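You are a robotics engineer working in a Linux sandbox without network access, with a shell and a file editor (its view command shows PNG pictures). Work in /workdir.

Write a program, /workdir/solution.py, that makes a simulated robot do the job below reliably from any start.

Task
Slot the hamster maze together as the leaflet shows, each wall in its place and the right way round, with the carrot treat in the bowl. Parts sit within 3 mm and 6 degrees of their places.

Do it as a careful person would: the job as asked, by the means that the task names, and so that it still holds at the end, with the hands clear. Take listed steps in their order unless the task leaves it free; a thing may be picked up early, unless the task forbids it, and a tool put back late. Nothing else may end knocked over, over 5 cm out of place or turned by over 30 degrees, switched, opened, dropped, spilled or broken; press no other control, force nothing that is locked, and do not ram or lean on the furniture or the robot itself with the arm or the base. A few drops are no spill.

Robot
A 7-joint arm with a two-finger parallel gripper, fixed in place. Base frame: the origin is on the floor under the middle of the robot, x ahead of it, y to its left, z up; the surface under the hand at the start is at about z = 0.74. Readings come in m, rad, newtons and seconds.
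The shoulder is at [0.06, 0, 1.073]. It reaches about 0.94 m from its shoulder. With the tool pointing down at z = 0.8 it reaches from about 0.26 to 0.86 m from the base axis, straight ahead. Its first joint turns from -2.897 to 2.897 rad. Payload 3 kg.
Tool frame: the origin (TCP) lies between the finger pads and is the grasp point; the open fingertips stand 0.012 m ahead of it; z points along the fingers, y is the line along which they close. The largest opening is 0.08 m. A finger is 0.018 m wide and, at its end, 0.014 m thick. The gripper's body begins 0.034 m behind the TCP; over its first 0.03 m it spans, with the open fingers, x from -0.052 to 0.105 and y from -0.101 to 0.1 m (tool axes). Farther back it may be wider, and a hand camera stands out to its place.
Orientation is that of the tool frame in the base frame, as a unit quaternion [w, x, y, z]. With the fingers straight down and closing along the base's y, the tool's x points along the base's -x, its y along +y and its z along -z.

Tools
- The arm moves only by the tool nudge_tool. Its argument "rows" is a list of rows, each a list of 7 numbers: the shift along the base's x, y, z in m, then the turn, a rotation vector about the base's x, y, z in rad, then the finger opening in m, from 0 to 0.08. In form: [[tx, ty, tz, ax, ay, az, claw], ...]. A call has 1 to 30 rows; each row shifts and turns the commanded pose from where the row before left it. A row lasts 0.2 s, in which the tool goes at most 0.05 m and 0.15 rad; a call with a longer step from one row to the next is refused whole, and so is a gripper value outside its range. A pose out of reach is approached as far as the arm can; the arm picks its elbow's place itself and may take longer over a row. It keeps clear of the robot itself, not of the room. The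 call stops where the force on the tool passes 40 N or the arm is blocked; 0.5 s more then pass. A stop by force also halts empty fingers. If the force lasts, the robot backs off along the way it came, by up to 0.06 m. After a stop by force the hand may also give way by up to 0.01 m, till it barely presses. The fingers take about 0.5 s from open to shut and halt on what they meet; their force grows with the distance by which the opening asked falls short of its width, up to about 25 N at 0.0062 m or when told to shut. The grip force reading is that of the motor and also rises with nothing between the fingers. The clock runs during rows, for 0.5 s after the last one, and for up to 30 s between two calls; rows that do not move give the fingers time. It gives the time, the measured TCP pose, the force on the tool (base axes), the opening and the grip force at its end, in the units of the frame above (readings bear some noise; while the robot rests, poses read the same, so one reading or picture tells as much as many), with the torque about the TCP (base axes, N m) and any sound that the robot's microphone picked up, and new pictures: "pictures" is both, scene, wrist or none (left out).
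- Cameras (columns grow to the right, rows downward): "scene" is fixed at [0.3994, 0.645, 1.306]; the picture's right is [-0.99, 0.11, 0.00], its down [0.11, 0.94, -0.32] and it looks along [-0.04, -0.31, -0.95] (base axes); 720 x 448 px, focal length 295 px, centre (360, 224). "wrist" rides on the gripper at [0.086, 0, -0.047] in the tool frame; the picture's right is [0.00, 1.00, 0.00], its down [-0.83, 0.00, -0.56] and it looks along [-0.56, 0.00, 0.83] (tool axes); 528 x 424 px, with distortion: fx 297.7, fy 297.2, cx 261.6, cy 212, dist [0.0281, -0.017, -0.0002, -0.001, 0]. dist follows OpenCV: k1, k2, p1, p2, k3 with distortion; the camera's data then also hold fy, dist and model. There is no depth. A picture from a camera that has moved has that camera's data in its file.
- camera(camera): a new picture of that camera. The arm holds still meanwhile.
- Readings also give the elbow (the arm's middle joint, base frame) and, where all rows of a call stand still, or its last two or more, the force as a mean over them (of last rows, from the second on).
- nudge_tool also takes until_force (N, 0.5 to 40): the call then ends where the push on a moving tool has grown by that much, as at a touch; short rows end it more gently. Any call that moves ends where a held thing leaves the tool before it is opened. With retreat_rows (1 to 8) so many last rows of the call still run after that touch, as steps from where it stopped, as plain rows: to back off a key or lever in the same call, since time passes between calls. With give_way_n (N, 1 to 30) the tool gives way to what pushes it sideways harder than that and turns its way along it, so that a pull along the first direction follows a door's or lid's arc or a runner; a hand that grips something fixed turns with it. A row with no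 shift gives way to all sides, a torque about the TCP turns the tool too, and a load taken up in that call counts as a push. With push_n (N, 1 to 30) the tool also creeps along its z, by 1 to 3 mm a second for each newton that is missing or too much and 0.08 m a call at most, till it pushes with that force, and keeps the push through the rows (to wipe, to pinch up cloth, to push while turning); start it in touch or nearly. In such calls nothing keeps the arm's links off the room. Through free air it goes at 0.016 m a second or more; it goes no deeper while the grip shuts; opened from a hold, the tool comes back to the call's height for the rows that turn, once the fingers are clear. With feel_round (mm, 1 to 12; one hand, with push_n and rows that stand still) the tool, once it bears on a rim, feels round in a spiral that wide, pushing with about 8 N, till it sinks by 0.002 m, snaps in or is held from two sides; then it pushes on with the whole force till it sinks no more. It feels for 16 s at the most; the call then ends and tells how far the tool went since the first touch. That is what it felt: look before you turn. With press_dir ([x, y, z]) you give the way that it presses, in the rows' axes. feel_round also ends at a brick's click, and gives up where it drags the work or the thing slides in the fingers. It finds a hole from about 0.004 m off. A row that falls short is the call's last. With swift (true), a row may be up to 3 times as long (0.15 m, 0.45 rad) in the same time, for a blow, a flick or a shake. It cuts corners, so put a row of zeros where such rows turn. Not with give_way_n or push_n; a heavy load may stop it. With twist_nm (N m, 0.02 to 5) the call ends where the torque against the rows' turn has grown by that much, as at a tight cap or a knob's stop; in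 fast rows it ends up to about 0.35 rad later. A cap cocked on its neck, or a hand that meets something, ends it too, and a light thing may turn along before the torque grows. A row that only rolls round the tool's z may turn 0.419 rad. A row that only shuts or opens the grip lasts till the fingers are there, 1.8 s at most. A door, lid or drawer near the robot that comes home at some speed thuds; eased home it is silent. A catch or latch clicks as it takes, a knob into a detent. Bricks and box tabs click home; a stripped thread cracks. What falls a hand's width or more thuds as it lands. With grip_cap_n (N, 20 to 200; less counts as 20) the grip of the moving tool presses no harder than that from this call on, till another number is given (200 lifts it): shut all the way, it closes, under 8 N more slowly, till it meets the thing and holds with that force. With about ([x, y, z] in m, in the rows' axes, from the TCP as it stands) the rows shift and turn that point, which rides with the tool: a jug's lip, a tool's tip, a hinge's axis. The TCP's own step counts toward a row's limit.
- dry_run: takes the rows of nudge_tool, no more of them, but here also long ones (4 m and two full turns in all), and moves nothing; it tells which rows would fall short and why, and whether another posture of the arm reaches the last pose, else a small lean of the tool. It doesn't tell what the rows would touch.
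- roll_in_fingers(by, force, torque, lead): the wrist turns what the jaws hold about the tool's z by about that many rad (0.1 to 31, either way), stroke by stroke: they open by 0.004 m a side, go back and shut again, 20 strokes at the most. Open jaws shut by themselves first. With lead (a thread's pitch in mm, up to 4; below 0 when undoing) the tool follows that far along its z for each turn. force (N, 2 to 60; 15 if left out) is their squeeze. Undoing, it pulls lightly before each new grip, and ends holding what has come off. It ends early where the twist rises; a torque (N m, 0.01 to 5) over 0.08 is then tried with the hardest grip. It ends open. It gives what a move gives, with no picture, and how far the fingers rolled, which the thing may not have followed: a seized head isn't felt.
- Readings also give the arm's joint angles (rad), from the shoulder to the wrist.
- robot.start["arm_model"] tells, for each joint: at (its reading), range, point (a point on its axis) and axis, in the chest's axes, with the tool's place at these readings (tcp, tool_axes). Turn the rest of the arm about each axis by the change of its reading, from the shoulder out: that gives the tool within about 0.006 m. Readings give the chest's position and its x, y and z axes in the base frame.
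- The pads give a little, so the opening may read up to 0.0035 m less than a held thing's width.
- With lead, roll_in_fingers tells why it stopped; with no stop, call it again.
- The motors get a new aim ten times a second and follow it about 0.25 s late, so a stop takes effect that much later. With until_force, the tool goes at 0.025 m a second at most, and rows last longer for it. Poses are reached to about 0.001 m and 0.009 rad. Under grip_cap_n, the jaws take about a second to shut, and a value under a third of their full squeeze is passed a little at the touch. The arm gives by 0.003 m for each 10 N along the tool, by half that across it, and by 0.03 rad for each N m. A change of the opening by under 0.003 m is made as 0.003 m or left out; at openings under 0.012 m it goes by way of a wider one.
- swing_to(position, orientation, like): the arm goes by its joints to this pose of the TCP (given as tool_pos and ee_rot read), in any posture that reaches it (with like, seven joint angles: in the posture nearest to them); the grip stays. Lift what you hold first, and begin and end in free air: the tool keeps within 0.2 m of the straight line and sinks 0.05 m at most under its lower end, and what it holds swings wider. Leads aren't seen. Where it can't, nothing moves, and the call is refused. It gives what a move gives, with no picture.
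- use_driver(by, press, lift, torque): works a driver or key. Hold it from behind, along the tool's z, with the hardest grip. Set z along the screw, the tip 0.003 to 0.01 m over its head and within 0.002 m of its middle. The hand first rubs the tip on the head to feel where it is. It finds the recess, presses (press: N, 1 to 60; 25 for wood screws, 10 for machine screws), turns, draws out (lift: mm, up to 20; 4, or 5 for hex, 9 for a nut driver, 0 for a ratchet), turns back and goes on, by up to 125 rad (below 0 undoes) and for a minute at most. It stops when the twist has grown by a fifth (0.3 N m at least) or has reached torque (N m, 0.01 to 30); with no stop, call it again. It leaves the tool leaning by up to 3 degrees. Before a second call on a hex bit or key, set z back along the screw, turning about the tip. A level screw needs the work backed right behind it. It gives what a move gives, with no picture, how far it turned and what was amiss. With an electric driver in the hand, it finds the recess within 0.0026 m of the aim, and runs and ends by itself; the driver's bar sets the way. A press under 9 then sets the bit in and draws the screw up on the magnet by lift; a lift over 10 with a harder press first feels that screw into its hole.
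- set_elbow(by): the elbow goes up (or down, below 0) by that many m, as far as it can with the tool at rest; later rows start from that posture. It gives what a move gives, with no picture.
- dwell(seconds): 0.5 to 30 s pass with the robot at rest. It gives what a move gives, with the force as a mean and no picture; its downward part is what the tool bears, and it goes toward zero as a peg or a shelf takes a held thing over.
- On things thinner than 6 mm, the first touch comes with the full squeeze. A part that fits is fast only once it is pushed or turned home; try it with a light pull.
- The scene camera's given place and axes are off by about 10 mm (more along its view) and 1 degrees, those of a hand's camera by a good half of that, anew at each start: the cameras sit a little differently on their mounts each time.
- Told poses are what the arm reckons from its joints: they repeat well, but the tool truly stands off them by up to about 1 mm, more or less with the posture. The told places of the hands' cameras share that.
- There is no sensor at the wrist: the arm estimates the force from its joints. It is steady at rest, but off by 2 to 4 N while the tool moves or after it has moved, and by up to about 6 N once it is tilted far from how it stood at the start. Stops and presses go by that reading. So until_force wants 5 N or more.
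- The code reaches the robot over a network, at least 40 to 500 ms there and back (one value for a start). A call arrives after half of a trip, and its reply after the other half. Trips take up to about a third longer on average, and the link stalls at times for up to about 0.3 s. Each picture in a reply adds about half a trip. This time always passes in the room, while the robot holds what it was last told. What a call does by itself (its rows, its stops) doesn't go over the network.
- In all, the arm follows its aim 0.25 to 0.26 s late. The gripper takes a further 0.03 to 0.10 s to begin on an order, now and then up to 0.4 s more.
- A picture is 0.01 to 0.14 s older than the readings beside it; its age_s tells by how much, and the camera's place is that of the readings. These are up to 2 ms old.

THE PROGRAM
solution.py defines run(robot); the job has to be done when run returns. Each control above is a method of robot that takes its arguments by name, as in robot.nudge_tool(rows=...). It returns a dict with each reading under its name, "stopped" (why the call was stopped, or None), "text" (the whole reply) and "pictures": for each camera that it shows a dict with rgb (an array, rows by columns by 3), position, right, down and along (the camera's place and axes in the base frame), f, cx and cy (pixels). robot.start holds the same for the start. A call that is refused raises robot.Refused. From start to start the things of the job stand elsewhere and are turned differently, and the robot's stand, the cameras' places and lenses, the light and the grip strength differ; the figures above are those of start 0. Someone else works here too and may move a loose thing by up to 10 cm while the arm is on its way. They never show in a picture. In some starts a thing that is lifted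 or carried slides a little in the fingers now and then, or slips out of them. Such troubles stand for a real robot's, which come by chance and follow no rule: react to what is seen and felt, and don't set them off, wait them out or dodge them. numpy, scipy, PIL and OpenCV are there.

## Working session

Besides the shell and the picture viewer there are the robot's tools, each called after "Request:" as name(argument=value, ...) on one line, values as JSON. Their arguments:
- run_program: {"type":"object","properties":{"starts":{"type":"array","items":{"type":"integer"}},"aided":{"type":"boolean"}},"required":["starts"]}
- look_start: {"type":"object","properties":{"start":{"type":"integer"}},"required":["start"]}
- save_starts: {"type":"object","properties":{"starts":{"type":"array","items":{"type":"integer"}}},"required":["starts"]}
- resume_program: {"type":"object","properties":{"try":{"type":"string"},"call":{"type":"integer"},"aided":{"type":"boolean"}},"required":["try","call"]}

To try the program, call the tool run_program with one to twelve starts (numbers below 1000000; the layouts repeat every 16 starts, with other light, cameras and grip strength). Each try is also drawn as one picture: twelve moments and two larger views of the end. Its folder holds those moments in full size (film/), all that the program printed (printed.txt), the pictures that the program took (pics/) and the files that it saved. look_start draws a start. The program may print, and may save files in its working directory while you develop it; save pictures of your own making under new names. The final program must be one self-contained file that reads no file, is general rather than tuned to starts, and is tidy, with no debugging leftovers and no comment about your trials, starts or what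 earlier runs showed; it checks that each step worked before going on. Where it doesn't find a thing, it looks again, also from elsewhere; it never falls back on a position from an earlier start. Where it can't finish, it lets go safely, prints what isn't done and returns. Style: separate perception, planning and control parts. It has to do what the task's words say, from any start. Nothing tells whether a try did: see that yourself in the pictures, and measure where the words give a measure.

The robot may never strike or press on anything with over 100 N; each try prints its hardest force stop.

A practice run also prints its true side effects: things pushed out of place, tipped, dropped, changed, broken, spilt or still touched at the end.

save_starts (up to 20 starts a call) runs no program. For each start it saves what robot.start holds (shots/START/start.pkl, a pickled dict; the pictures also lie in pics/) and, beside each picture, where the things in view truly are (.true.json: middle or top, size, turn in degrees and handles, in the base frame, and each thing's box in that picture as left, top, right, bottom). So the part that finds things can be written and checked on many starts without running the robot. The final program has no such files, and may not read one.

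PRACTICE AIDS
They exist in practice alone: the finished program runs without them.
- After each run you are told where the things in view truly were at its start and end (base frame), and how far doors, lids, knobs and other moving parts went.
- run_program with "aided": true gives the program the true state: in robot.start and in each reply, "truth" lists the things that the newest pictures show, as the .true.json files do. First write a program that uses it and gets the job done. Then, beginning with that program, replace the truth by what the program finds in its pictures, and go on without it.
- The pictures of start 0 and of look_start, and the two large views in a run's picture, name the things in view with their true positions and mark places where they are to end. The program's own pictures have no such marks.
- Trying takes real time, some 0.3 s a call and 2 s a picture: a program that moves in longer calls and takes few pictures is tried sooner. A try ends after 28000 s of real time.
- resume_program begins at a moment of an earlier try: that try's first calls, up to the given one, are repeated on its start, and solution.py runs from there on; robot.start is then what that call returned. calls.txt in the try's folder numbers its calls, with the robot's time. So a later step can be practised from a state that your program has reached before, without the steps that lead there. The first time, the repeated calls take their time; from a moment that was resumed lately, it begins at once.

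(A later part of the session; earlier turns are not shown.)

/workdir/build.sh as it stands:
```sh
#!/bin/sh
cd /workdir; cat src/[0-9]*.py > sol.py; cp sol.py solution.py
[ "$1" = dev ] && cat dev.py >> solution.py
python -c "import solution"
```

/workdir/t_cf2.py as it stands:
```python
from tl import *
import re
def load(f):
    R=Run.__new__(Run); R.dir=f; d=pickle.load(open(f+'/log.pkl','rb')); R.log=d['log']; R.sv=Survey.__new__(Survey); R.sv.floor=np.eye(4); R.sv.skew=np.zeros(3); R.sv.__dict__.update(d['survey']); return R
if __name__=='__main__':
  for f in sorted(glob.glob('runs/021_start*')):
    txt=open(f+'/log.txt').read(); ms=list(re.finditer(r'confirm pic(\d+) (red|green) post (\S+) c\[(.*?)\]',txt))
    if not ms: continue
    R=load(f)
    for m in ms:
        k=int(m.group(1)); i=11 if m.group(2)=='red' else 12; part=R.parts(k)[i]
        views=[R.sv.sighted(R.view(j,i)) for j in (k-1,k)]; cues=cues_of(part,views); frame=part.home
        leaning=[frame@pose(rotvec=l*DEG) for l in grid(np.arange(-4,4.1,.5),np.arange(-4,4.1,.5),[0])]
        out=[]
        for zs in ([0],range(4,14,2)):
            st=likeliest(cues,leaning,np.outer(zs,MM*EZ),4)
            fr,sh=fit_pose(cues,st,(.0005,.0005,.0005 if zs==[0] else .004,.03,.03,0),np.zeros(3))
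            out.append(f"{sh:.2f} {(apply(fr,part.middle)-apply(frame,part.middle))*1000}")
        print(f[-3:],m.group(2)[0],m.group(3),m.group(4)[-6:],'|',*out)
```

```bash
cd /workdir; cat src/50_plan.py
```

```text
# ----------------------------------------------------------------------------------------------
# Planning
# ----------------------------------------------------------------------------------------------

def tool_down(position, yaw=0.0, lean=0.0):
    """Fingers down, closing along x with the camera toward -y; then leant (camera lower) and turned about z."""
    down = np.array([[0, -1, 0, 0], [-1, 0, 0, 0], [0, 0, -1, 0], [0, 0, 0, 1.0]])
    return pose(position, yaw * EZ) @ pose(rotvec=lean * EX) @ down


def camera_at(position, yaw=0.0, lean=0.0):
    return tool_down(position, yaw, lean) @ pose(-MOUNT[:3, 3])


def yaw_of(tool):
    return np.arctan2(-tool[1, 1], -tool[0, 1])


def viewpoint(target, distance, yaw=0.0, lean=0.0, swing=0.0):
    """The tool pose that shows the target from a distance, clear of the fingers; `swing` takes it round to one side."""
    tool = tool_down(target, yaw, lean) @ pose(-MOUNT[:3, 3] - distance * np.array([-0.45, 0, 0.89]))
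    return turned(tool, swing * pose(rotvec=yaw * EZ)[:3, 1], target)


class Reach:
    """The arm's kinematics with the elbow straight up, for poses in the board frame."""

    MARGINS = np.array([0.1, 0.1, 0.1, 0.12, 0.2, 0.15, 0.15])
    LEAST_BEND, NEAREST, MIDDLE = 0.7, 0.26, 0.5

    def __init__(self, start):
        model = start["arm_model"]
        self.chest = pose(start["chest position"])
        self.points, self.axes, self.at = (np.array(model[key], float) for key in ("point", "axis", "at"))
        self.axes = unit(self.axes)
        self.tool = pose(model["tcp"], Rotation.from_matrix(np.array(model["tool_axes"]).T).as_rotvec())
        self.low, self.high = np.array(model["range"]).T + [self.MARGINS, -self.MARGINS]
        self.low[3] = self.LEAST_BEND
        self.board = np.eye(4)

    def forward(self, joints):
        """The tool's pose in the chest's frame, and its Jacobian."""
        frame, points, axes = np.eye(4), [], []
        for point, axis, angle in zip(self.points, self.axes, joints - self.at):
            points.append(apply(frame, point))
            axes.append(frame[:3, :3] @ axis)
            step = pose(rotvec=angle * axis)
            step[:3, 3] = point - step[:3, :3] @ point
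            frame = frame @ step
        frame = frame @ self.tool
        return frame, np.hstack([np.cross(axes, frame[:3, 3] - np.array(points)), axes]).T

    def bearing(self, target):
        position = (inverse(self.chest) @ self.board @ target)[:3, 3] - self.points[0]
        return np.arctan2(position[1], position[0])

    def roll(self, target):
        """About where the last joint stands for this pose."""
        closing = (self.board @ target)[:3, 1]
        middle = (self.low[6] + self.high[6]) / 2
        roll = self.bearing(target) + np.arctan2(closing[0], closing[1])
        return (roll - middle + np.pi) % (2 * np.pi) - np.pi + middle

    def joints(self, target):
        """Joint angles that reach the pose with room to spare, or None."""
        goal = inverse(self.chest) @ self.board @ target
        if np.linalg.norm(goal[:2, 3]) < self.NEAREST:
            return None
        joints = np.clip([self.bearing(target), 0.4, 0, 1.8, 0, 0.9, self.roll(target)], self.low, self.high)
        for _ in range(25):
            frame, jacobian = self.forward(joints)
            error = np.concatenate(difference(goal, frame))
            if np.abs(error).max() < 5e-4:
                return joints
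            jacobian[:, 2] = 0
            step = jacobian.T @ np.linalg.solve(jacobian @ jacobian.T + 1e-4 * np.eye(6), error)
            joints = np.clip(joints + step / max(1, np.abs(step).max() / 0.4), self.low, self.high)
        return None

    def easy(self, target):
        """The pose, moved toward the middle of the arm's range as far as needed to be easily reached, or None."""
        shoulder = apply(inverse(self.board) @ self.chest, self.points[0])
        outward = (target[:3, 3] - shoulder) * (1, 1, 0)
        way = unit(outward) * np.sign(self.MIDDLE - np.linalg.norm(outward))
        for distance in np.arange(0, 0.16, 0.015):
            joints = self.joints(shifted(target, distance * way))
            if joints is not None and joints[3] > 1.0:
                return shifted(target, distance * way)
        return None

    def lifted(self, joints, height):
        """The poses through which the shoulder lifts the tool to a height, as the other joints come off their ends."""
        way, ease = [], np.clip(joints, self.low, self.high) - joints
        for turn in np.arange(0.05, 1.0, 0.05):
            tool, _ = self.forward(joints + min(turn / 0.2, 1) * ease - turn * np.eye(7)[1])
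            way.append(inverse(self.board) @ self.chest @ tool)
            if way[-1][2, 3] > height:
                break
        return way

    def route(self, start, goal, step=np.inf):
        """Poses from start to goal, at most about `step` apart, that turn the wrist the way its last joint allows."""
        turn = (self.bearing(goal) - self.roll(goal)) - (self.bearing(start) - self.roll(start))
        shift, rest = difference(goal, turned(start, turn * EZ))
        rest = pose(rotvec=-turn * EZ)[:3, :3] @ rest
        here = start[:3, 3]
        count = 1 + int(max(abs(turn) / 2.0, (np.linalg.norm(shift) + 0.13 * abs(turn)) / step))
        return [shifted(turned(turned(start, k * rest, here), k * turn * EZ, here), k * shift)
                for k in np.arange(1, count + 1) / count]


def box_points(box, spacing):
    axes = [np.linspace(-half, half, max(int(np.ceil(2 * half / spacing)), 1) + 1) for half in box.half]
    points = np.stack(np.meshgrid(*axes), axis=-1).reshape(-1, 3)
    return apply(box.frame, points[np.any(np.abs(points) > box.half - 1e-9, axis=1)])


HAND_POINTS = np.vstack([box_points(Box.between(low, high), 0.008) for low, high in (
    ((-0.020, -0.101, -0.110), (0.020, 0.101, -0.034)),
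    ((-0.052, -0.030, -0.110), (0.035, 0.030, -0.044)),
    ((0.065, -0.022, -0.110), (0.125, 0.022, -0.058)),
    ((0.082, -0.008, -0.058), (0.090, 0.008, -0.046)),
    ((-0.050, -0.050, -0.200), (0.050, 0.050, -0.110)))])
LEAFLET_ROOM = Box.between((-0.25, 0.225, -0.1), (0.35, 0.5, 0.26))
STEEPEST_LEAN, RUN_UP = 68 * DEG, 0.006


@cache
def finger_points(opening):
    return np.vstack([box_points(box, 0.004) for box in finger_boxes(np.eye(4), opening)])


def room_for_hand(tool, openings, obstacles, margin):
    """The least gap between the hand and the obstacles as it comes straight down to a pose; below 0 if too tight."""
    fingers = np.vstack([finger_points(opening) for opening in openings])
    points = apply(tool, np.vstack([HAND_POINTS, fingers]))
    margins = np.repeat([margin, 0.0015], [len(HAND_POINTS), len(fingers)])
    near, room = [box for box in obstacles + [LEAFLET_ROOM] if box.distance(tool[:3, 3]) < 0.25], np.inf
    for (rise, step), box in product(((0.0, 17), (0.0, 1), (0.02, 1), (0.04, 1), (0.07, 1)), near):
        room = min(room, np.min(box.distance(points[::step] + rise * EZ) - margins[::step]))
        if room < 0:
            break
    return room


def travel_heights(way, opening, load, obstacles):
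    """How high the TCP has to be along a way for the hand and its load (boxes in the tool frame) to clear all."""
    cell, corner = 0.004, np.array([-0.9, -0.9])
    skyline = np.full((450, 450), TABLE_Z, np.float32)
    for corners in sorted((box_points(box, np.inf) for box in obstacles), key=lambda corners: corners[:, 2].max()):
        hull = cv2.convexHull(np.int32((corners[:, :2] - corner) / cell))
        cv2.fillConvexPoly(skyline, hull, float(corners[:, 2].max()))
    skyline = ndimage.maximum_filter(skyline, 9)
    points = np.vstack([HAND_POINTS] + [box_points(box, 0.015) for box in finger_boxes(np.eye(4), opening)]
                       + [box_points(box, 0.015) for box in load])
    heights = []
    for tool in way:
        x, y, z = apply(tool, points).T
        rows, columns = np.clip(np.int32(([y, x] - corner[:, None]) / cell), 0, len(skyline) - 1)
        heights.append(np.max(skyline[rows, columns] - z) + tool[2, 3] + 0.015)
    return np.array(heights)


def clears(wall, hold):
    """Whether the hand's body and camera keep clear of the wall that it holds."""
    return wall_box(wall.shape, np.eye(4)).distance(apply(hold, HAND_POINTS)).min() > 0.008


def holds(part):
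    """Ways to hold a part, as (cost, the tool's pose in the part's frame)."""
    found = []
    if isinstance(part, Wall):
        for yaw, along, lean, depth in product((90, -90), (0, 5, -5, 10, -10, 30, -30, 40, -40, 50, -50, 60, -60),
                                               (0, 10, 20, 30), (20, 11)):
            hold = tool_down((along * MM, 0, part.shape.height - depth * MM), yaw * DEG, lean * DEG)
            if clears(part, hold):
                found.append((abs(along) / 30 + lean / 8 + (20 - depth) / 8, hold))
    elif isinstance(part, Post):
        found += [(0, tool_down(POST_NECK_Z * EZ, yaw * DEG)) for yaw in range(0, 360, 15)]
        leans = np.array([0, 20, -20, 45, -45, 55, -55, 65, -65, 88, -88])
        for yaw, lean, back in product(range(0, 360, 30), leans, (0, 8.5, 10)):
            if lean or not back:
                grip = (0, -np.sign(lean) * back * MM, POST_HEAD_Z - 0.004 * (abs(lean) < 30))
                hold = pose(rotvec=yaw * DEG * EZ) @ tool_down(grip, 0, lean * DEG)
                found.append((2 + abs(lean) / 60 + back / 10, hold))
    else:
        bowl = isinstance(part, Bowl)
        fingertip = BOWL_HEIGHT - 0.0125 if bowl else CARROT_SIDE / 2 - 0.007
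        yaws = ([(yaw, 0) for yaw in range(0, 360, 15)] if bowl else
                [(yaw + skew, abs(skew) / 15) for yaw in range(0, 360, 90) for skew in (0, 7, -7, 18, -18)])
        for lean in np.array([0, 15, -15, 23, -23, 32, -32, 45, -45]) * DEG:
            z = fingertip + 0.012 * np.cos(lean) + 0.009 * abs(np.sin(lean))
            for yaw, cost in yaws:
                hold = pose(rotvec=yaw * DEG * EZ) @ tool_down((0, -0.008 * np.sin(lean), z), 0, lean)
                found.append((cost + abs(lean) / (25 * DEG), hold))
    return found


def homes(part, floor):
    """The poses in which a part is at home."""
    if isinstance(part, Wall):
        turns = (0, 180) if part.symmetric else (0,)
    else:
        turns = range(0, 360, 90 if isinstance(part, Carrot) else 15)
    return [floor @ part.home @ pose(rotvec=turn * DEG * EZ) for turn in turns]


def nearest_home(part, floor):
    return min(homes(part, floor), key=lambda home: np.linalg.norm(difference(home, part.frame)[1]))


def at_home(part, floor):
    home = nearest_home(part, floor)
    shift = apply(part.frame, part.middle) - apply(home, part.middle)
    if isinstance(part, Wall):
        return above_home(part, floor) and shift[2] < 0.0022 and abs(part.frame[2, 0]) < DEG
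    return np.linalg.norm(shift) < 0.002 and tilt(part.frame) < 5 * DEG


def above_home(part, floor):
    """Whether a wall or a post has entered its place, though it may lean or not be right down."""
    feet = np.outer((-1, 1), part.shape.half * EX) if isinstance(part, Wall) else np.zeros((1, 3))
    offsets = apply(inverse(nearest_home(part, floor)) @ part.frame, feet) - feet
    return (np.abs(offsets[:, :2]).max() < 0.004 and offsets[:, 2].max() < part.entry - 0.001
            and tilt(part.frame) < 10 * DEG)


def slot_at(frame):
    """The rack slot that a wall at this pose stands in, turned the wall's way, or None."""
    for slot, turn in product(RACKS[LONG] + RACKS[CROSS], (0, np.pi)):
        slot = slot @ pose(rotvec=turn * EZ)
        (along, across, up), (roll, pitch, yaw) = difference(inverse(slot) @ frame, np.eye(4))
        upright = abs(roll) < 8 * DEG and max(abs(pitch), abs(yaw)) < DEG
        if upright and abs(along) < 0.06 and max(abs(across), abs(up)) < 0.003:
            return slot
    return None


def free_slots(wall, obstacles):
    """The poses in which a wall can be stood in its rack."""
    slots = [slot @ pose(rotvec=turn * EZ) for slot in RACKS[wall.shape] for turn in (0, np.pi)]
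    return [slot for slot in slots
            if all(box.distance(box_points(wall_box(wall.shape, slot), 0.01)).min() > 0.008 for box in obstacles)]


def open_width(part):
    return part.width + (0.020 if isinstance(part, Wall) else 0.016)


def way_out(part):
    """The first shift of a gripped part. A leaning post may reach through a doorway and is drawn out lengthwise."""
    leaning = isinstance(part, Post) and 15 * DEG < tilt(part.frame) < 70 * DEG
    return 0.09 * part.frame[:3, 2] if leaning else 0.015 * EZ


def way_up(tool, opening, load, obstacles):
    """The small sideways shift after which the hand and its load (a box in the tool frame) rise past everything."""
    def room(shift):
        gaps = [distance_from(obstacles, points + shift + rise * EZ).min() for rise in np.arange(0.005, 0.12, 0.015)]
        return min(*gaps, 0.005) - 0.1 * np.linalg.norm(shift)

    points = apply(tool, np.vstack([HAND_POINTS, finger_points(opening), box_points(load, 0.004)]))
    return max(0 * EZ, *0.009 * compass(8), key=room)


def strain(tool, openings, obstacles, reach, margin=0.006):
    """What it costs to be tight for room, at arm's length, or with the wrist so straight that it may flip over.

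    It is infinite where the hand can't get to.
    """
    room = room_for_hand(tool, openings, obstacles, margin) if -tool[2, 2] > np.cos(STEEPEST_LEAN) else -1
    postures = [reach.joints(shifted(tool, rise * EZ)) for rise in (0, 0.13)] if room >= 0 else [None]
    if any(joints is None for joints in postures):
        return np.inf
    elbow, twist, wrist = postures[0][3:6]
    return 0.5 * max(0.0, 1 - room / 0.005) + 10 * max(0.0, 0.95 - elbow) + 3 * max(0.0, 0.25 - wrist * np.cos(twist))


def feasible(tool, openings, obstacles, reach, margin=0.006):
    return strain(tool, openings, obstacles, reach, margin) < np.inf


def awkward(tool, reach):
    """What it costs to have the wrist turned far, or the tool leaning."""
    lean = np.arccos(-np.clip(tool[2, 2], -1, 1))
    return 0.25 * (reach.roll(tool) + 0.8) ** 2 + lean / (60 * DEG) + 3 * abs(tool[2, 1])


def plan_carry(part, candidates, goals, obstacles, reach):
    """The best hold with which the part can be taken and set at one of the goals: (hold, goal) or None."""
    best_cost, best = np.inf, None
    for cost, hold in sorted(((cost + awkward(part.frame @ hold, reach), hold) for cost, hold in candidates),
                             key=lambda item: item[0]):
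        if cost >= best_cost:
            break
        cost += strain(part.frame @ hold, (open_width(part), part.width), obstacles, reach)
        for goal in sorted(goals, key=lambda goal: awkward(goal @ hold, reach)):
            total = cost + 0.3 * awkward(goal @ hold, reach)
            if total >= best_cost:
                break
            total += strain(goal @ hold, [part.width + LOOSE], obstacles, reach)
            if total < best_cost:
                best_cost, best = total, (hold, as_held(part, goal, hold))
    return best


def edge_hold(cost, frame, x, z, width, yaw=0, roll=0, leans=(0, 8)):
    """Holds of a lying wall by two edges that are `width` apart, on either side of the spot (x, z) on its face.

    Each is (cost, the tool's pose, the tool's pose in the wall's frame, width).
    """
    up, depth = np.sign(frame[2, 1]), max(0.002, (width / 2 + 0.008) * np.sin(abs(roll) * DEG))
    tips = pose((x, up * THICKNESS / 2, z), -up * 90 * DEG * EX) @ pose(-depth * EZ, roll * DEG * EY)
    for turn, lean in product((0, 180), np.unique(np.outer((-1, 1), leans))):
        corner = np.sign(lean) * FINGER_HALF * (abs(lean) > 15)
        hold = tips @ tool_down(np.zeros(3), (yaw + turn) * DEG, lean * DEG) @ pose((-corner, 0, -FINGERTIP))
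        yield cost + abs(abs(lean) - leans[0]) / 10, frame @ hold, hold, width


def edge_holds(wall, _):
    """Firm holds of a lying wall: by an end and the doorway next to it, or by its top and foot if it is low enough."""
    shape = wall.shape
    leg = shape.half - shape.bays[-1] - DOOR_HALF
    ends = (-1, wall.doors[0]), (1, wall.doors[-1])
    for (side, door), z in product(ends, np.arange(0.004, shape.door_height - 0.027, 0.004)):
        if door:
            yield from edge_hold(0, wall.frame, side * (shape.half - leg / 2), z, leg)
    for x in np.arange(-0.096, 0.1, 0.012):
        if shape.height < WIDE_OPEN - 0.006 and not wall.in_doorway(x * EX, -0.002):
            yield from edge_hold(1 + abs(x) / 0.1, wall.frame, x, shape.height / 2, shape.height, 90)


def lying(frame):
    return abs(frame[2, 1]) > 0.8


def pressed(shape, frame, spot, obstacles):
    """The pose into which a lying wall tips when a spot on it is pressed down."""
    card = grid(np.linspace(MM - shape.half, shape.half - MM, 54), [0], np.linspace(MM, shape.height - MM, 21))
    under, sky = apply(frame, card) - THICKNESS / 2 * EZ, 100.0
    drops = (np.array([box.entered(sky * EZ, under) for box in obstacles]) - 1) * sky
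    drops = np.where(drops > -THICKNESS, drops, np.inf).min(axis=0).clip(max=0.1)
    *slope, drop = linprog(-EZ, np.c_[(card - spot)[:, ::2], np.ones(len(card))], drops, bounds=(None, None)).x
    return shifted(turned(frame, np.cross(EZ, frame[:3, :3:2] @ slope), apply(frame, spot)), -drop * EZ)


def slit_holds(wall, obstacles):
    """Holds of a lying wall for which the tool is tilted, so that one fingertip's edge can be pressed into a slit.

    The other finger goes on the wall's end next to the slit, or on the long edge across from the slit's mouth.
    """
    shape, (low, high) = wall.shape, wall.shape.slot_span
    inward = 1 if low == 0 else -1
    bottom, edge = (high, shape.height) if low == 0 else (low, 0.0)
    for slot in shape.slots:
        frame = pressed(shape, wall.frame, (slot, 0, bottom - inward * 0.013), obstacles)
        cost = np.linalg.norm(difference(frame, wall.frame)[1]) / (8 * DEG)
        if abs(slot) < 0.07:
            z, width = (bottom + edge) / 2, abs(edge - bottom)
            yield from edge_hold(cost + abs(slot) / 0.04, frame, slot, z, width, 90, leans=(35, 28))
            continue
        tab, side = shape.half - abs(slot) - THICKNESS / 2, np.sign(slot)
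        for z in bottom - inward * np.arange(0.012, high - low, 0.003):
            frame = pressed(shape, wall.frame, (slot - side * 0.008, 0, z), obstacles)
            cost = abs(z - (low + high) / 2) / 0.01 + np.linalg.norm(difference(frame, wall.frame)[1]) / (8 * DEG)
            for roll in (30, 26, 22, 18):
                yield from edge_hold(cost + (30 - roll) / 8, frame, side * (shape.half - 0.007), z, tab, 0, side * roll)


def edge_opening(width):
    return min(width + 0.012, WIDE_OPEN)


def trestle_places(wall, floor):
    """Poses for a lying wall on top of the full cross rack or the maze's long walls, with its top edge jutting out."""
    if wall.shape is LONG:
        edges = [pose((RACKS[CROSS][2][0, 3], -CROSS.half, BOARD_Z + CROSS.height))]
    else:
        x, y, z = LONG.half + 0.02, np.mean(GROOVE_Y), SEAT_Z + LONG.height
        edges = [floor @ pose((side * x, y, z), side * 90 * DEG * EZ) for side in (-1, 1)]
    over = pose(rotvec=np.pi * (wall.frame[2, 1] < 0) * EZ)
    return [edge @ pose(THICKNESS / 2 * EZ, 90 * DEG * EX) @ over @ pose(-wall.shape.height * EZ) for edge in edges]


def plan_lifting(candidates, places, obstacles, reach):
    """The best way to lift a lying wall by its edges to one of the places: (tool pose, hold, width, place) or None."""
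    for _, tool, hold, width in sorted(candidates, key=lambda item: item[0] + awkward(item[1], reach)):
        if feasible(tool, (edge_opening(width), width), obstacles, reach, 0.002):
            for place in places():
                if feasible(shifted(place, 0.004 * EZ) @ hold, [width + LOOSE], obstacles, reach, 0.002):
                    return tool, hold, width, place
    return None


def plan_pinch(wall, slots, obstacles, reach):
    """How to take a fallen wall by its faces at its top edge, for one of the slots. The tool may be steeper than it.

    Returns the tool's pose as the jaws shut, their opening before, and the hold that results as they rise, or None.
    """
    shape, axis = wall.shape, np.cross(wall.frame[:3, 2], wall.frame[:3, 1] * np.sign(wall.frame[2, 1]))
    places = shape.bays + shape.slots + tuple(np.outer((-1, 1), shape.half + np.array([-0.005, 0.0])).flat)
    candidates = product(np.array([20, 11]) * MM, np.array([0, 12, 24, 28, 32, 36, 40]) * DEG, places,
                         np.array([0, 15, -15, 30, -30]) * DEG, (90 * DEG, -90 * DEG))
    ranked = sorted(candidates, key=lambda c: -c[0] / 0.004 + c[1] / 0.3 + abs(c[2]) / 0.1 + abs(c[3]) / 0.3)
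    for depth, skew, x, lean, yaw in ranked:
        hold = tool_down((x, 0, shape.height - depth), yaw, lean)
        tool = turned(wall.frame @ hold, skew * axis, apply(wall.frame, hold[:3, 3]))
        opening = open_width(wall) + 0.035 * np.sin(skew)
        if wall.in_doorway(hold[:3, 3] - EZ * FINGERTIP / np.cos(skew), 0.002) or not clears(wall, hold):
            continue
        if (feasible(tool, (opening, wall.width), obstacles, reach)
                and any(feasible(slot @ hold, [wall.width + LOOSE], obstacles, reach) for slot in slots)):
            return tool, opening, hold
    return None


def plan_shoves(wall, obstacles, reach):
    """Ways to push a fallen wall with shut fingers, the shortest first: (first tool pose, last, where the wall ends).

    A wall that leans is only pushed lengthwise.
    """
    def gaps(shift):
        return np.array([box.distance(card + shift).min() for box in obstacles])

    shape, frame, found = wall.shape, wall.frame, []
    card = box_points(wall_box(shape, frame), 0.002)
    least = np.minimum(gaps(0), 0) - 0.0009
    leans = np.array([0, 15, -15, 30, -30]) * DEG
    halves = np.array([shape.half * EX, shape.height / 2 * EZ])
    for (out, across), side in product((halves, halves[::-1]) if lying(frame) else (halves,), (-1, 1)):
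        way = -side * unit(frame[:3, :3] @ out * (1, 1, 0))
        touches = []
        for lean, share, yaw in product(leans, (0, 0.3, -0.3, 0.6, -0.6), (0, 180, 90, -90)):
            spot = wall.middle + side * out + share * across
            tip = apply(frame, spot)
            tip[2] = max(tip[2] - 0.006, ground_level(tip) + 0.0016 + FINGER_HALF * abs(np.sin(lean)))
            tip -= (FINGER_HALF if yaw % 180 else 0.014) * way
            tool = tool_down(tip, np.arctan2(way[1], way[0]) + yaw * DEG, lean) @ pose(-FINGERTIP * EZ)
            first = shifted(tool, -RUN_UP * way)
            if not wall.in_doorway(spot) and feasible(first, [0.0], obstacles + wall.boxes(frame), reach):
                touches.append(tool)
        for length in np.arange(1, 12) * 0.012:
            touches = [tool for tool in touches if feasible(shifted(tool, length * way), [0.0], obstacles, reach)]
            end = shifted(frame, length * way)
            end = pressed(shape, end, wall.middle, obstacles) if lying(frame) else end
            falls = (apply(frame, wall.middle) - apply(end, wall.middle))[2] > 0.02
            if not touches or falls or np.any(gaps(length * way) < least):
                break
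            found.append((length, shifted(touches[0], -RUN_UP * way), shifted(touches[0], length * way), end))
    return [shove for _, *shove in sorted(found, key=lambda item: item[0])]


def openness(wall, frame, others):
    """How far from the other parts the freest stretch of a wall is."""
    return distance_from(others, apply(frame, wall.middle + np.outer(wall.shape.slots, EX))).max()


def plan_tipping(bowl, obstacles, reach):
    """A hold and a goal that turn a bowl which is not upright far enough for it to fall onto its next side."""
    candidates = [(back / 10, shifted(tool_down(bowl.middle, yaw, lean * DEG), back * MM * bowl.frame[2, :3]))
                  for yaw, lean, back in product((0, np.pi), range(-180, 180, 5), (3, 8))]
    middle = apply(bowl.frame, bowl.middle)
    goal = shifted(turned(bowl.frame, -60 * DEG * bowl.frame[:3, 0], middle), 0.006 * EZ)
    return plan_carry(bowl, candidates, [goal], obstacles, reach)


def slides(part, obstacles):
    """The ways in which a part can be slid, as lists of poses, those that end most in the open first.

    A lying post swings about its tip, and never over a step, from which it would roll away; other parts go straight.
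    """
    def room(frame):
        return min(box.distance(apply(frame, body)).min() for box in standing + [LEAFLET_ROOM])

    if isinstance(part, Post):
        ways = [[turned(part.frame, side * turn * DEG * EZ) for turn in range(0, 100, 10)]
                for side in (-1, 1)]
    else:
        ways = [[shifted(part.frame, length * MM * way) for length in range(0, 160, 10)] for way in compass(24)]
    box = part.boxes(np.eye(4))[-1]
    body, start, found = box_points(box, 0.01), (part.frame @ box.frame)[:3, 3], []
    bottom = apply(part.frame, body)[:, 2].min()
    standing = [box for box in obstacles if box_points(box, np.inf)[:, 2].max() > bottom + 0.005]
    for way in ways:
        for count, frame in enumerate(way[1:], 2):
            end = apply(frame, body).mean(axis=0)
            if room(frame) < min(room(part.frame), 0.003) - MM or end[1] < min(start[1], TABLE_EDGE_Y + 0.04):
                break
            drop = ground_level(start) - ground_level(end + 0.02 * unit(end - start))
            if drop and isinstance(part, Post):
                break
            found.append((0.3 * np.linalg.norm(end - start) + abs(drop) - min(room(frame), 0.07), way[:count]))
    return [way for _, way in sorted(found, key=lambda item: item[0]) if len(way) > 2]


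def plan_rakes(part, post, obstacles, reach):
    """Ways to slide a small part with a post's tip, in or behind it: (hold, the post's poses, where the part ends)."""
    inside = isinstance(part, Bowl) and tilt(part.frame) < 20 * DEG
    if isinstance(part, Post):
        contacts, radius = np.outer((0.09, 0.07), EZ), POST_RADIUS
    else:
        contacts, radius = [part.middle], 0.6 * part.width
    upright = [(cost, hold) for cost, hold in holds(post) if cost == 0]
    for way, contact in product(slides(part, obstacles), contacts):
        points = np.array([apply(frame, contact) for frame in way])
        back = np.full(len(way), POST_RADIUS - BOWL_BORE if inside else POST_RADIUS + radius)
        back[0] = 0 if inside else back[0] + 0.0025
        tips = points - back[:, None] * unit(np.gradient(points, axis=0)) - min(radius / 2, 0.006) * EZ
        if min(box.distance(tips + POST_RADIUS * EZ).min() for box in obstacles) > POST_RADIUS + 0.0007:
            goals = [pose(tips[0], turn * DEG * EZ) for turn in range(0, 360, 30)]
            plan = plan_carry(post, upright, goals, obstacles, reach)
            if plan:
                yield plan[0], [shifted(plan[1], tip - tips[0]) for tip in tips], way[-1]


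def resting_places(post, obstacles):
    """Free places on the board where a post can be laid down."""
    places = [axis_frame((x, y, BOARD_Z + 0.006), unit(way + 0.04 * EZ)) @ pose(-post.middle)
              for x, y in ((-0.215, -0.115), (0.215, -0.135), (0.3, -0.135)) for way in compass(12)]
    axis = np.linspace(0, POST_HEIGHT, 12)[:, None] * EZ
    return [place for place in places if all(ground_level(point) == BOARD_Z for point in apply(place, axis))
            and all(box.distance(apply(place, axis) + 0.008 * EZ).min() > 0.01 for box in obstacles)]
```

```bash
cd /workdir; cat t_rs.py; cat sl.sh; cat dev_slip.py
```

```text
from t_cf2 import *
import warnings; warnings.simplefilter('ignore')
def job_at(run,k,name,frame=None):
    f=f'runs/{run}'; R=load(f); d=pickle.load(open(f+'/log.pkl','rb')); job=Job.__new__(Job)
    job.parts=R.parts(k); R.view(k); job.survey=R.sv; job.reach=Reach(d['start']); job.reach.board=R.sv.board
    i=[j for j,p in enumerate(job.parts) if p.name==name]
    i=[j for j in i if job.parts[j].frame is None or (slot_at(job.parts[j].frame) is None and not above_home(job.parts[j],R.sv.floor))][0]
    w=job.parts[i]
    if frame is not None: w.frame=frame
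    return job,w,R
def P(w,x,y,z,yaw,roll,pitch=0): return pose(np.array([x,y,z])*MM,yaw*DEG*EZ)@pose(rotvec=pitch*DEG*EY)@pose(rotvec=roll*DEG*EX)@pose(-w.middle)
def show(job,w):
    ob=job.obstacles(w); t0=time.time(); sh=plan_shoves(w,ob,job.reach)
    print(' shoves',[(np.round(difference(s[2],w.frame)[0][:2]*1000).astype(int).tolist()) for s in sh])
    print(' pinch',job.plan_pinch(w) is not None,[int(job.planned_at(w,s[2],job.plan_pinch) is not None) for s in sh] if not lying(w.frame) else '')
    if lying(w.frame):
        print(' places',[int(job.planned_at(w,p,job.plan_pinch) is not None) for p in trestle_places(w,job.survey.floor)])
        for h in (edge_holds,slit_holds):
            c=list(h(w,ob)); print(' ',h.__name__,len(c),'reach',sum(job.reach.joints(t) is not None for _,t,_,_ in c),'room',sum(room_for_hand(t,(edge_opening(wd),wd),ob,.002)>=0 for _,t,_,wd in c),'ok',sum(feasible(t,(edge_opening(wd),wd),ob,job.reach,.002) for _,t,_,wd in c),'plan',job.plan_lifting(w,h) is not None,[int(job.planned_at(w,s[2],partial(job.plan_lifting,holds_of=h)) is not None) for s in sh])
    print(f' {time.time()-t0:.0f}s')
CASES={'2':('055_start2',122,'brown cross wall',(219.6,13.1,18.8,-90,-15.2)),'0':('055_start0',127,'red cross wall',(286.4,19,18,90,-13)),
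 '12':('055_start12',87,'brown long wall',(-305.2,37.1,30.1,180,-37.2)),'9':('055_start9',135,'yellow long wall',(-303.1,159.3,-10,-5.4,-104.6,-1.1)),
 '5':('055_start5',111,'brown cross wall',(329.6,14.1,.6,-90.3,90.5)),'5b':('055_start5',116,'brown cross wall',(329.8,31.4,.5,-89.7,90.3)),'203':('054_start203',79,'brown cross wall',(403.5,17.2,-10.7,90,109.8)),'196':('054_start196',109,'brown cross wall',(206.3,19,24,90,-39.9))}
def case(n):
    r,k,name,p=CASES[n]; job,w,R=job_at(r,k,name); w.frame=P(w,*p); return job,w,R
def one(n):
    import io,contextlib
    b=io.StringIO()
    with contextlib.redirect_stdout(b): job,w,R=case(n); print(n); show(job,w)
    return b.getvalue()
if __name__=='__main__':
    from multiprocessing import Pool
    print(''.join(Pool(4).map(one,sys.argv[1:] or list(CASES),1)))
#!/bin/bash
# short log from a call number on: sl.sh try from [to]
awk -v a=$2 -v b=${3:-9999} '/^   #/{n=substr($1,2)+0} n>=a && n<=b' runs/$1/log.txt | grep -v "^   #\|measure\|sight\|rises\|overview" | sed 's/TRUE c/T/; s/ tilt.*//; s/  */ /g' | cut -c1-${W:-140}
# practice only: lets walls go on purpose, to exercise the recovery
_DROPPED = []; _rng = [None]
_carry_home = Job.carry_home
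def _dropping(self, part, hold, goal):
    if _rng[0] is None: _rng[0] = np.random.default_rng(int(abs(self.arm.frame[0, 3]) * 1e7) % 100000 + SEED)
    rng = _rng[0]
    if not isinstance(part, Wall) or part in _DROPPED or rng.random() > (0.8 if part.colour == 'brown' else 0.45):
        _DROPPED.append(part); return _carry_home(self, part, hold, goal)
    _DROPPED.append(part); self.take(part, hold); arm = self.arm
    way = self.way_to(shifted(goal, (part.entry + self.held.sag + 0.01) * EZ) @ inverse(self.held.in_hand))
    lengths = np.cumsum([np.linalg.norm(difference(b, a)[0]) for a, b in pairwise([arm.aim] + way)])
    at = rng.uniform(0.05, lengths[0] + 0.03) if rng.random() < 0.85 else rng.uniform(lengths[0], lengths[-1])
    k = min(int(np.searchsorted(lengths, at)), len(way) - 1); a = ([arm.aim] + way)[k]; u = 1 - (lengths[k] - at) / (lengths[k] - ([0] + list(lengths))[k] + 1e-9)
    d, r = difference(way[k], a); off = rng.normal(size=3) * 0.002 * (1, 1, 0)
    arm.move(*way[:k], shifted(turned(a, u * r, a[:3, 3]), u * d + off), rest=0)
    arm.opening = 0.014; arm.move(rest=3); arm.grip(0.0)
    raise Trouble(f"LET GO at {arm.tool[:3, 3] * 1000}")
Job.carry_home = _dropping
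_fit = Job.fit
def _fit2(self, part, *a): return True if isinstance(part, Post) else _fit(self, part, *a)
Job.fit = _fit2; Job.recheck_posts = lambda self: None
```

```bash
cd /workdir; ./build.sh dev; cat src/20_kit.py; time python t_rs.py
```

```text
# ----------------------------------------------------------------------------------------------
# The kit and the hand
# ----------------------------------------------------------------------------------------------

TABLE_HEIGHT, TABLE_EDGE_Y = 0.74, -0.24
TABLE_Z, BOARD_Z, SEAT_Z, RAIL_Z = -0.025, -0.016, -0.012, -0.002
FLOOR_HALF = (0.141, 0.121)
BOARD_LOW, BOARD_HIGH = (-0.440, -0.179), (0.400, 0.151)
GROOVE_Y = (-0.079, -0.019, 0.041, 0.101)
GROOVE_HALF = (0.1333, 0.0022)
RAIL_SIDES = (0.0022, 0.0082)
BOWL_SEAT, BOWL_SEAT_RADIUS = (0.090, -0.049), 0.0153
POST_HOLES, POST_HOLE_RADIUS = {"green": (-0.126, -0.109), "red": (0.090, -0.109)}, 0.0042

MOUNT = np.array([[0, -0.8270, -0.5622, 0.0858],
                  [1, 0, 0, 0],
                  [0, -0.5622, 0.8270, -0.0478],
                  [0, 0, 0, 1]])
FINGERTIP, FINGER_HALF, WIDE_OPEN, LOOSE = 0.012, 0.009, 0.079, 0.009
PAD_THICKNESS, PAD_END = 0.0093, 0.0089


def finger_boxes(tool, gap, margin=0.0):
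    """The fingers, which widen from their pads toward the hand."""
    boxes = []
    for side in (-1, 1):
        for outer, half_width, back, front in ((0.015, FINGER_HALF, -0.008, FINGERTIP), (0.021, 0.0105, -0.018, -0.008),
                                               (0.028, 0.0105, -0.045, -0.018)):
            boxes.append(Box.between((-half_width - margin, side * (gap / 2 - margin), back - margin),
                                     (half_width + margin, side * (gap / 2 + outer + margin), front + margin), tool))
    return boxes


THICKNESS, DOOR_HALF = 0.004, 0.02
BOWL_RADIUS, BOWL_BORE, BOWL_FOOT, BOWL_HEIGHT = 0.017, 0.0138, 0.015, 0.027
CARROT_SIDE = 0.015
POST_HEIGHT, POST_RADIUS, POST_HEAD_RADIUS, POST_HEAD_SPAN = 0.121, 0.004, 0.008, (0.100, 0.112)
POST_HEAD_Z, POST_NECK_Z = np.mean(POST_HEAD_SPAN), 0.0897

# Each paint as the logarithms of red to green and of blue to green.
PAINTS = {"blue": (-0.74, 0.51), "green": (-0.72, -0.67), "brown": (0.29, -0.66), "yellow": (0.35, -2.1),
          "white": (0.07, -0.13), "pink": (0.5, 0.02), "red": (1.6, -0.3)}
SHAFT_HUE = (0.4, -0.65)


@dataclass(frozen=True)
class WallShape:
    """A wall's own frame: origin in the middle of its lower edge, x along it, z up."""
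    half: float
    height: float
    slots: tuple
    slot_span: tuple
    bays: tuple
    door_height: float
    rail_half: float


LONG = WallShape(half=0.133, height=0.082, slots=(-0.12, -0.06, 0.0, 0.06, 0.12), slot_span=(0.042, 0.082),
                 bays=(-0.09, -0.03, 0.03, 0.09), door_height=0.050, rail_half=0.125)
CROSS = WallShape(half=0.103, height=0.070, slots=(-0.09, -0.03, 0.03, 0.09), slot_span=(0.0, 0.030),
                  bays=(-0.06, 0.0, 0.06), door_height=0.038, rail_half=0.100)
RACKS = {LONG: [pose((-0.303, y, BOARD_Z)) for y in (-0.039, 0.011, 0.061, 0.111)],
         CROSS: [pose((x, 0.016, BOARD_Z), 90 * DEG * EZ) for x in (0.185, 0.230, 0.275, 0.320, 0.365)]}
POST_STANDS = [pose((x, -0.109, BOARD_Z)) for x in (-0.360, -0.300)]


class Part:
    """A loose part. All its poses are in the board frame.

    `home` is where it belongs and `entry` how far it travels down into that place. `frame` is where it was last
    seen, or None while it is lost, and `rest` the place in a rack or stand that it came from. `middle` is a point
    in its own frame. Fingers that hold it are at most about `width` and at least `least_gap` apart, and it may
    slide down in them by about `sag`. `aims` are the offsets (mm along and across the jaws) at which it is offered
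    to its place, one after the other.
    """

    entry, sag = -SEAT_Z, 0.003
    aims = (0, 0), (0, 0), (0, 0.7), (0, -0.7), (1, 0), (-1, 0)

    def __init__(self, name, home):
        self.name, self.home = name, home
        self.frame = self.rest = None


class Bowl(Part):
    width, least_gap, middle = 2 * BOWL_RADIUS, 0.017, EZ * BOWL_HEIGHT / 2

    def boxes(self, frame):
        return [Box.between((-BOWL_FOOT, -BOWL_FOOT, 0), (BOWL_FOOT, BOWL_FOOT, BOWL_HEIGHT),
                            frame @ pose(rotvec=turn * EZ)) for turn in (0, 45 * DEG)]


class Carrot(Part):
    width, least_gap, middle, entry = CARROT_SIDE, 0.0075, np.zeros(3), 0.006

    def boxes(self, frame):
        return [Box(frame, np.full(3, CARROT_SIDE / 2))]


class Post(Part):
    width, least_gap, middle, sag = 2 * POST_HEAD_RADIUS, 0.004, EZ * POST_HEIGHT / 2, 0.018
    aims = (0, 0), (1.2, 0), (-1.2, 0), (2.2, 0), (0.6, 0.9), (0.6, -0.9), (-2.2, 0), (3.3, 0), (-3.3, 0)

    def __init__(self, colour):
        super().__init__(f"{colour} post", pose((*POST_HOLES[colour], SEAT_Z)))
        self.colour = colour

    def boxes(self, frame):
        neck = POST_HEAD_SPAN[0]
        return [Box.between((-r, -r, low), (r, r, high), frame)
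                for r, low, high in ((POST_RADIUS, 0, neck), (POST_HEAD_RADIUS, neck, POST_HEIGHT))]


class Wall(Part):
    width, least_gap, sag = THICKNESS, 0.002, 0.04

    def __init__(self, colour, shape, line, doors=()):
        """`line` counts the grooves from the posts' side, or the long walls' slots from the left."""
        home = (pose((0, GROOVE_Y[line], SEAT_Z)) if shape is LONG else
                pose((LONG.slots[line], np.mean(GROOVE_Y), 0), 90 * DEG * EZ))
        super().__init__(f"{colour} {'long' if shape is LONG else 'cross'} wall", home)
        self.colour, self.shape, self.middle = colour, shape, EZ * shape.height / 2
        self.entry = -SEAT_Z if shape is LONG else SEAT_Z + LONG.height
        self.doors = np.array([bay in doors for bay in range(len(shape.bays))])
        self.symmetric = np.array_equal(self.doors, self.doors[::-1])

    def boxes(self, frame):
        return [wall_box(self.shape, frame)]

    def in_doorway(self, points, margin=0.0):
        beside = np.abs(points[..., :1] - np.array(self.shape.bays)[self.doors])
        return np.any(beside < DOOR_HALF + margin, axis=-1) & (points[..., 2] < self.shape.door_height + margin)


def wall_box(shape, frame, margin=0.0):
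    return Box.between((-shape.half - margin, -THICKNESS / 2 - margin, 0),
                       (shape.half + margin, THICKNESS / 2 + margin, shape.height + margin), frame)


def leaflet_parts():
    """The parts in the order of the leaflet's steps 2 to 7."""
    return [Bowl("bowl", pose((*BOWL_SEAT, SEAT_Z))),
            Carrot("carrot", pose((*BOWL_SEAT, SEAT_Z + BOWL_HEIGHT + 0.002))),
            Wall("blue", LONG, 2, (0, 2)), Wall("brown", LONG, 3),
            Wall("green", LONG, 0, (0,)), Wall("yellow", LONG, 1, (1, 3)),
            Wall("white", CROSS, 2, (0, 2)), Wall("red", CROSS, 1, (0, 1, 2)), Wall("brown", CROSS, 0),
            Wall("brown", CROSS, 4), Wall("pink", CROSS, 3, (1, 2)),
            Post("red"), Post("green")]


def fixed_boxes():
    """The table, the board, the maze floor, the racks' rails and the posts' stands."""
    boxes = [Box.between((-0.7, TABLE_EDGE_Y, -0.1), (0.7, 0.5, TABLE_Z)),
             Box.between((*BOARD_LOW, -0.1), (*BOARD_HIGH, BOARD_Z)),
             Box.between((-FLOOR_HALF[0], -FLOOR_HALF[1], -0.1), (*FLOOR_HALF, 0))]
    across, height = RAIL_SIDES[1], RAIL_Z - BOARD_Z
    boxes += [Box.between((-shape.rail_half, -across, 0), (shape.rail_half, across, height), frame)
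              for shape, frames in RACKS.items() for frame in frames]
    return boxes + [Box.between((-0.010, -0.010, 0), (0.010, 0.010, height), frame) for frame in POST_STANDS]


def ground_level(point):
    if np.all(np.abs(point[:2]) < FLOOR_HALF):
        return 0.0
    return BOARD_Z if np.all((point[:2] > BOARD_LOW) & (point[:2] < BOARD_HIGH)) else TABLE_Z


def on_table(point):
    return abs(point[0]) < 0.6 and TABLE_EDGE_Y - 0.02 < point[1] < 0.25


def tilt(frame):
    return np.arccos(np.clip(frame[2, 2], -1, 1))


2
 shoves []
 pinch False []
 6s
0
 shoves [[0, 12], [0, 24], [0, 36], [0, 48], [0, 60], [0, 72], [0, 84], [0, 96], [0, 108], [0, 120], [0, 132]]
 pinch False [1, 1, 1, 1, 1, 1, 1, 1, 1, 1, 1]
 11s
12
 shoves []
 pinch False []
 7s
9
 shoves [[12, 0], [24, -2]]
 pinch False 
 places [1]
  edge_holds 30 reach 30 room 0 ok 0 plan False [0, 0]
  slit_holds 504 reach 108 room 7 ok 0 plan False [0, 0]
 20s
5
 shoves [[0, 12], [0, 24], [0, 36], [0, 48], [0, 60], [0, 72]]
 pinch False 
 places [1, 0]
  edge_holds 102 reach 19 room 0 ok 0 plan False [0, 0, 0, 0, 0, 0]
  slit_holds 304 reach 148 room 25 ok 25 plan True [1, 1, 1, 1, 1, 0]
 50s
5b
 shoves [[0, 12], [0, 24], [0, 36], [0, 48], [0, 60]]
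 pinch False 
 places [1, 0]
  edge_holds 102 reach 14 room 0 ok 0 plan False [0, 0, 0, 0, 0]
  slit_holds 304 reach 148 room 0 ok 0 plan False [0, 0, 0, 0, 0]
 25s
203
 shoves [[0, 12], [0, 24], [0, 36], [0, 48], [0, 60], [0, 72], [0, 84], [0, 96], [0, 108], [0, 120], [0, 132]]
 pinch False 
 places [1, 1]
  edge_holds 102 reach 18 room 0 ok 0 plan False [0, 0, 0, 0, 0, 0, 0, 0, 0, 0, 0]
  slit_holds 304 reach 148 room 0 ok 0 plan False [0, 0, 0, 0, 0, 0, 0, 0, 0, 0, 0]
 36s
196
 shoves [[0, 12], [0, 24], [0, 36], [0, 48], [0, 60], [0, 72], [0, 84], [0, 96], [0, 108], [0, 120], [0, 132]]
 pinch False [0, 0, 0, 0, 0, 0, 0, 0, 0, 0, 0]
 48s

real	1m8.785s
user	2m3.854s
sys	0m0.434s
```

```bash
cd /workdir; cat src/60_arm.py; cat ed.py; cat mkres.py
```

```text
# ----------------------------------------------------------------------------------------------
# Control
# ----------------------------------------------------------------------------------------------

class Arm:
    """Moves the tool. Poses and forces are in `frame`: the base frame at first, later the board's.

    `skew` is the turn by which the tool stands off its told poses. `commanded` is a told pose in the base frame.
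    """

    GIVE, TURN_A_ROW, OUT_OF_REACH = 0.0004, 0.14, "out of reach"

    def __init__(self, robot):
        self.robot, self.reply = robot, robot.start
        self.frame, self.skew = np.eye(4), np.zeros(3)
        self.commanded = tool_pose(self.reply)
        self.opening = min(self.reply["finger_gap"], 0.08)

    @property
    def tool(self):
        return inverse(self.frame) @ turned(tool_pose(self.reply), self.skew)

    @property
    def aim(self):
        return inverse(self.frame) @ turned(self.commanded, self.skew)

    @property
    def force(self):
        return self.frame[:3, :3].T @ self.reply.get("mean force", self.reply["contact_force"])

    @property
    def gap(self):
        return self.reply["finger_gap"]

    @property
    def joints(self):
        return np.array(self.reply["joint angles"])

    def as_told(self, target):
        return turned(self.frame @ target, -self.skew)

    def call(self, control, **arguments):
        try:
            return control(**arguments)
        except self.robot.Refused as refusal:
            self.commanded = tool_pose(self.reply)
            raise Trouble(f"the robot refused a call ({refusal})") from refusal

    def move(self, *poses, pace=0.04, rest=1, **options):
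        """Goes straight through the poses at up to `pace` m a row. Returns why it was stopped, or None."""
        rows = []
        for goal in map(self.as_told, poses):
            shift, rotvec = difference(goal, self.commanded)
            count = max(1, int(np.ceil(max(np.linalg.norm(shift) / pace, np.linalg.norm(rotvec) / self.TURN_A_ROW))))
            shares = np.r_[0.5, np.ones(count - 1), 0.5] / count if count > 1 else [1.0]
            rows += [[*(share * shift), *(share * rotvec), self.opening] for share in shares]
            self.commanded = goal
        rows = np.array(rows + [[0] * 6 + [self.opening]] * rest, float)
        for part in np.array_split(rows, -(-len(rows) // 30)):
            self.reply = self.call(self.robot.nudge_tool, rows=part.tolist(), **options)
            stopped = self.reply["stopped"] or (self.OUT_OF_REACH if self.OUT_OF_REACH in self.reply["text"] else None)
            if stopped:
                self.commanded = tool_pose(self.reply)
                if "left the tool" in stopped:
                    raise Trouble("it slipped out of the fingers")
                return stopped
        return None

    def swing(self, target, joints):
        """Goes to a pose by the joints, into the posture that is nearest to the given one."""
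        goal = self.as_told(target)
        x, y, z, w = Rotation.from_matrix(goal[:3, :3]).as_quat().tolist()
        self.reply = self.call(self.robot.swing_to, position=goal[:3, 3].tolist(), orientation=[w, x, y, z],
                               like=joints.tolist())
        self.commanded = tool_pose(self.reply)

    def lower(self, z, force=6.0, pace=0.005):
        """Goes straight down to a height, or until the tool meets something. Returns whether it met something."""
        return bool(self.move(at_height(self.aim, z), pace=pace, until_force=force))

    def rub(self, poses, force):
        """Goes through the poses while it presses down with a steady force."""
        self.move(*poses, push_n=force, press_dir=[0, 0, -1], rest=2)
        self.commanded = shifted(tool_pose(self.reply), -force * self.GIVE * EZ)

    def press(self, force):
        self.rub([self.aim] * 8, force)

    def grip(self, opening):
        self.opening = opening
        return self.move()

    def settle(self):
        """In free air: brings the elbow back up if it has wandered aside, and the tool to its aim if it has drifted."""
        if abs(self.joints[2]) > 0.7:
            self.reply = self.call(self.robot.set_elbow, by=0.2)
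        aim, (shift, turn) = self.aim, difference(self.aim, self.tool)
        if np.linalg.norm(shift) > 0.0015 or np.linalg.norm(turn) > 0.7 * DEG:
            self.commanded = tool_pose(self.reply)
            self.move(aim, rest=2)

    def look(self):
        return Picture(self.call(self.robot.camera, camera="wrist")["pictures"]["wrist"], self.gap)


def sub(path, old, new):
    s=open(path).read(); assert s.count(old)==1, (path, old[:60], s.count(old)); open(path,'w').write(s.replace(old,new))
def between(path, start, end, new):
    s=open(path).read(); i=s.index(start); j=s.index(end,i) if end else len(s); open(path,'w').write(s[:i]+new+s[j:])
B,K,S,P,L,A,J=('src/'+n+'.py' for n in '10_base 20_kit 30_see 40_parts 50_plan 60_arm 70_job'.split())
"""mkres.py TRY CALL [extra.py]: dev build that resumes from a logged state."""
import sys,pickle,base64,glob,os
os.system('./build.sh dev')
d=glob.glob(f'runs/{sys.argv[1]}')[0]; call=int(sys.argv[2]); L=pickle.load(open(d+'/log.pkl','rb'))
st=L['state'][call]
import numpy as np
import re
before=None; txt=open(d+'/log.txt').read(); txt=txt[:txt.index(f'#{max(n for n in map(int,re.findall(r"#(\d+) ",txt)) if n<=call)} ')]
if 'wall' in txt[txt.rindex('== '):].split('\n')[0] and ' take' in txt[txt.rindex('== '):]:
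    ks=[int(k) for k in re.findall(r'overview pics (\d+) (\d+)',txt[:txt.rindex(' take')])[-1]]
    n=int(re.search(r'#(\d+) ',txt[txt.rindex(' take'):]).group(1))
    before=dict(logs=[L['log'][k] for k in ks],frames=L['state'][n-1]['frames']); print('before',ks)
blob=base64.b64encode(pickle.dumps(dict(before=before,call=call,survey={**L['survey'],'board':st.get('board',L['survey']['board']),'floor':np.eye(4) if st.get('floor') is None else st['floor']},frames=st['frames'],start=L['start']))).decode()
s=open('solution.py').read()+f"\n_RESUME = {blob!r}\n"
for f in sys.argv[3:]: s+=open(f).read()
open('solution.py','w').write(s); print(os.path.basename(d),[int(x[2]) for x in st['frames']])
```

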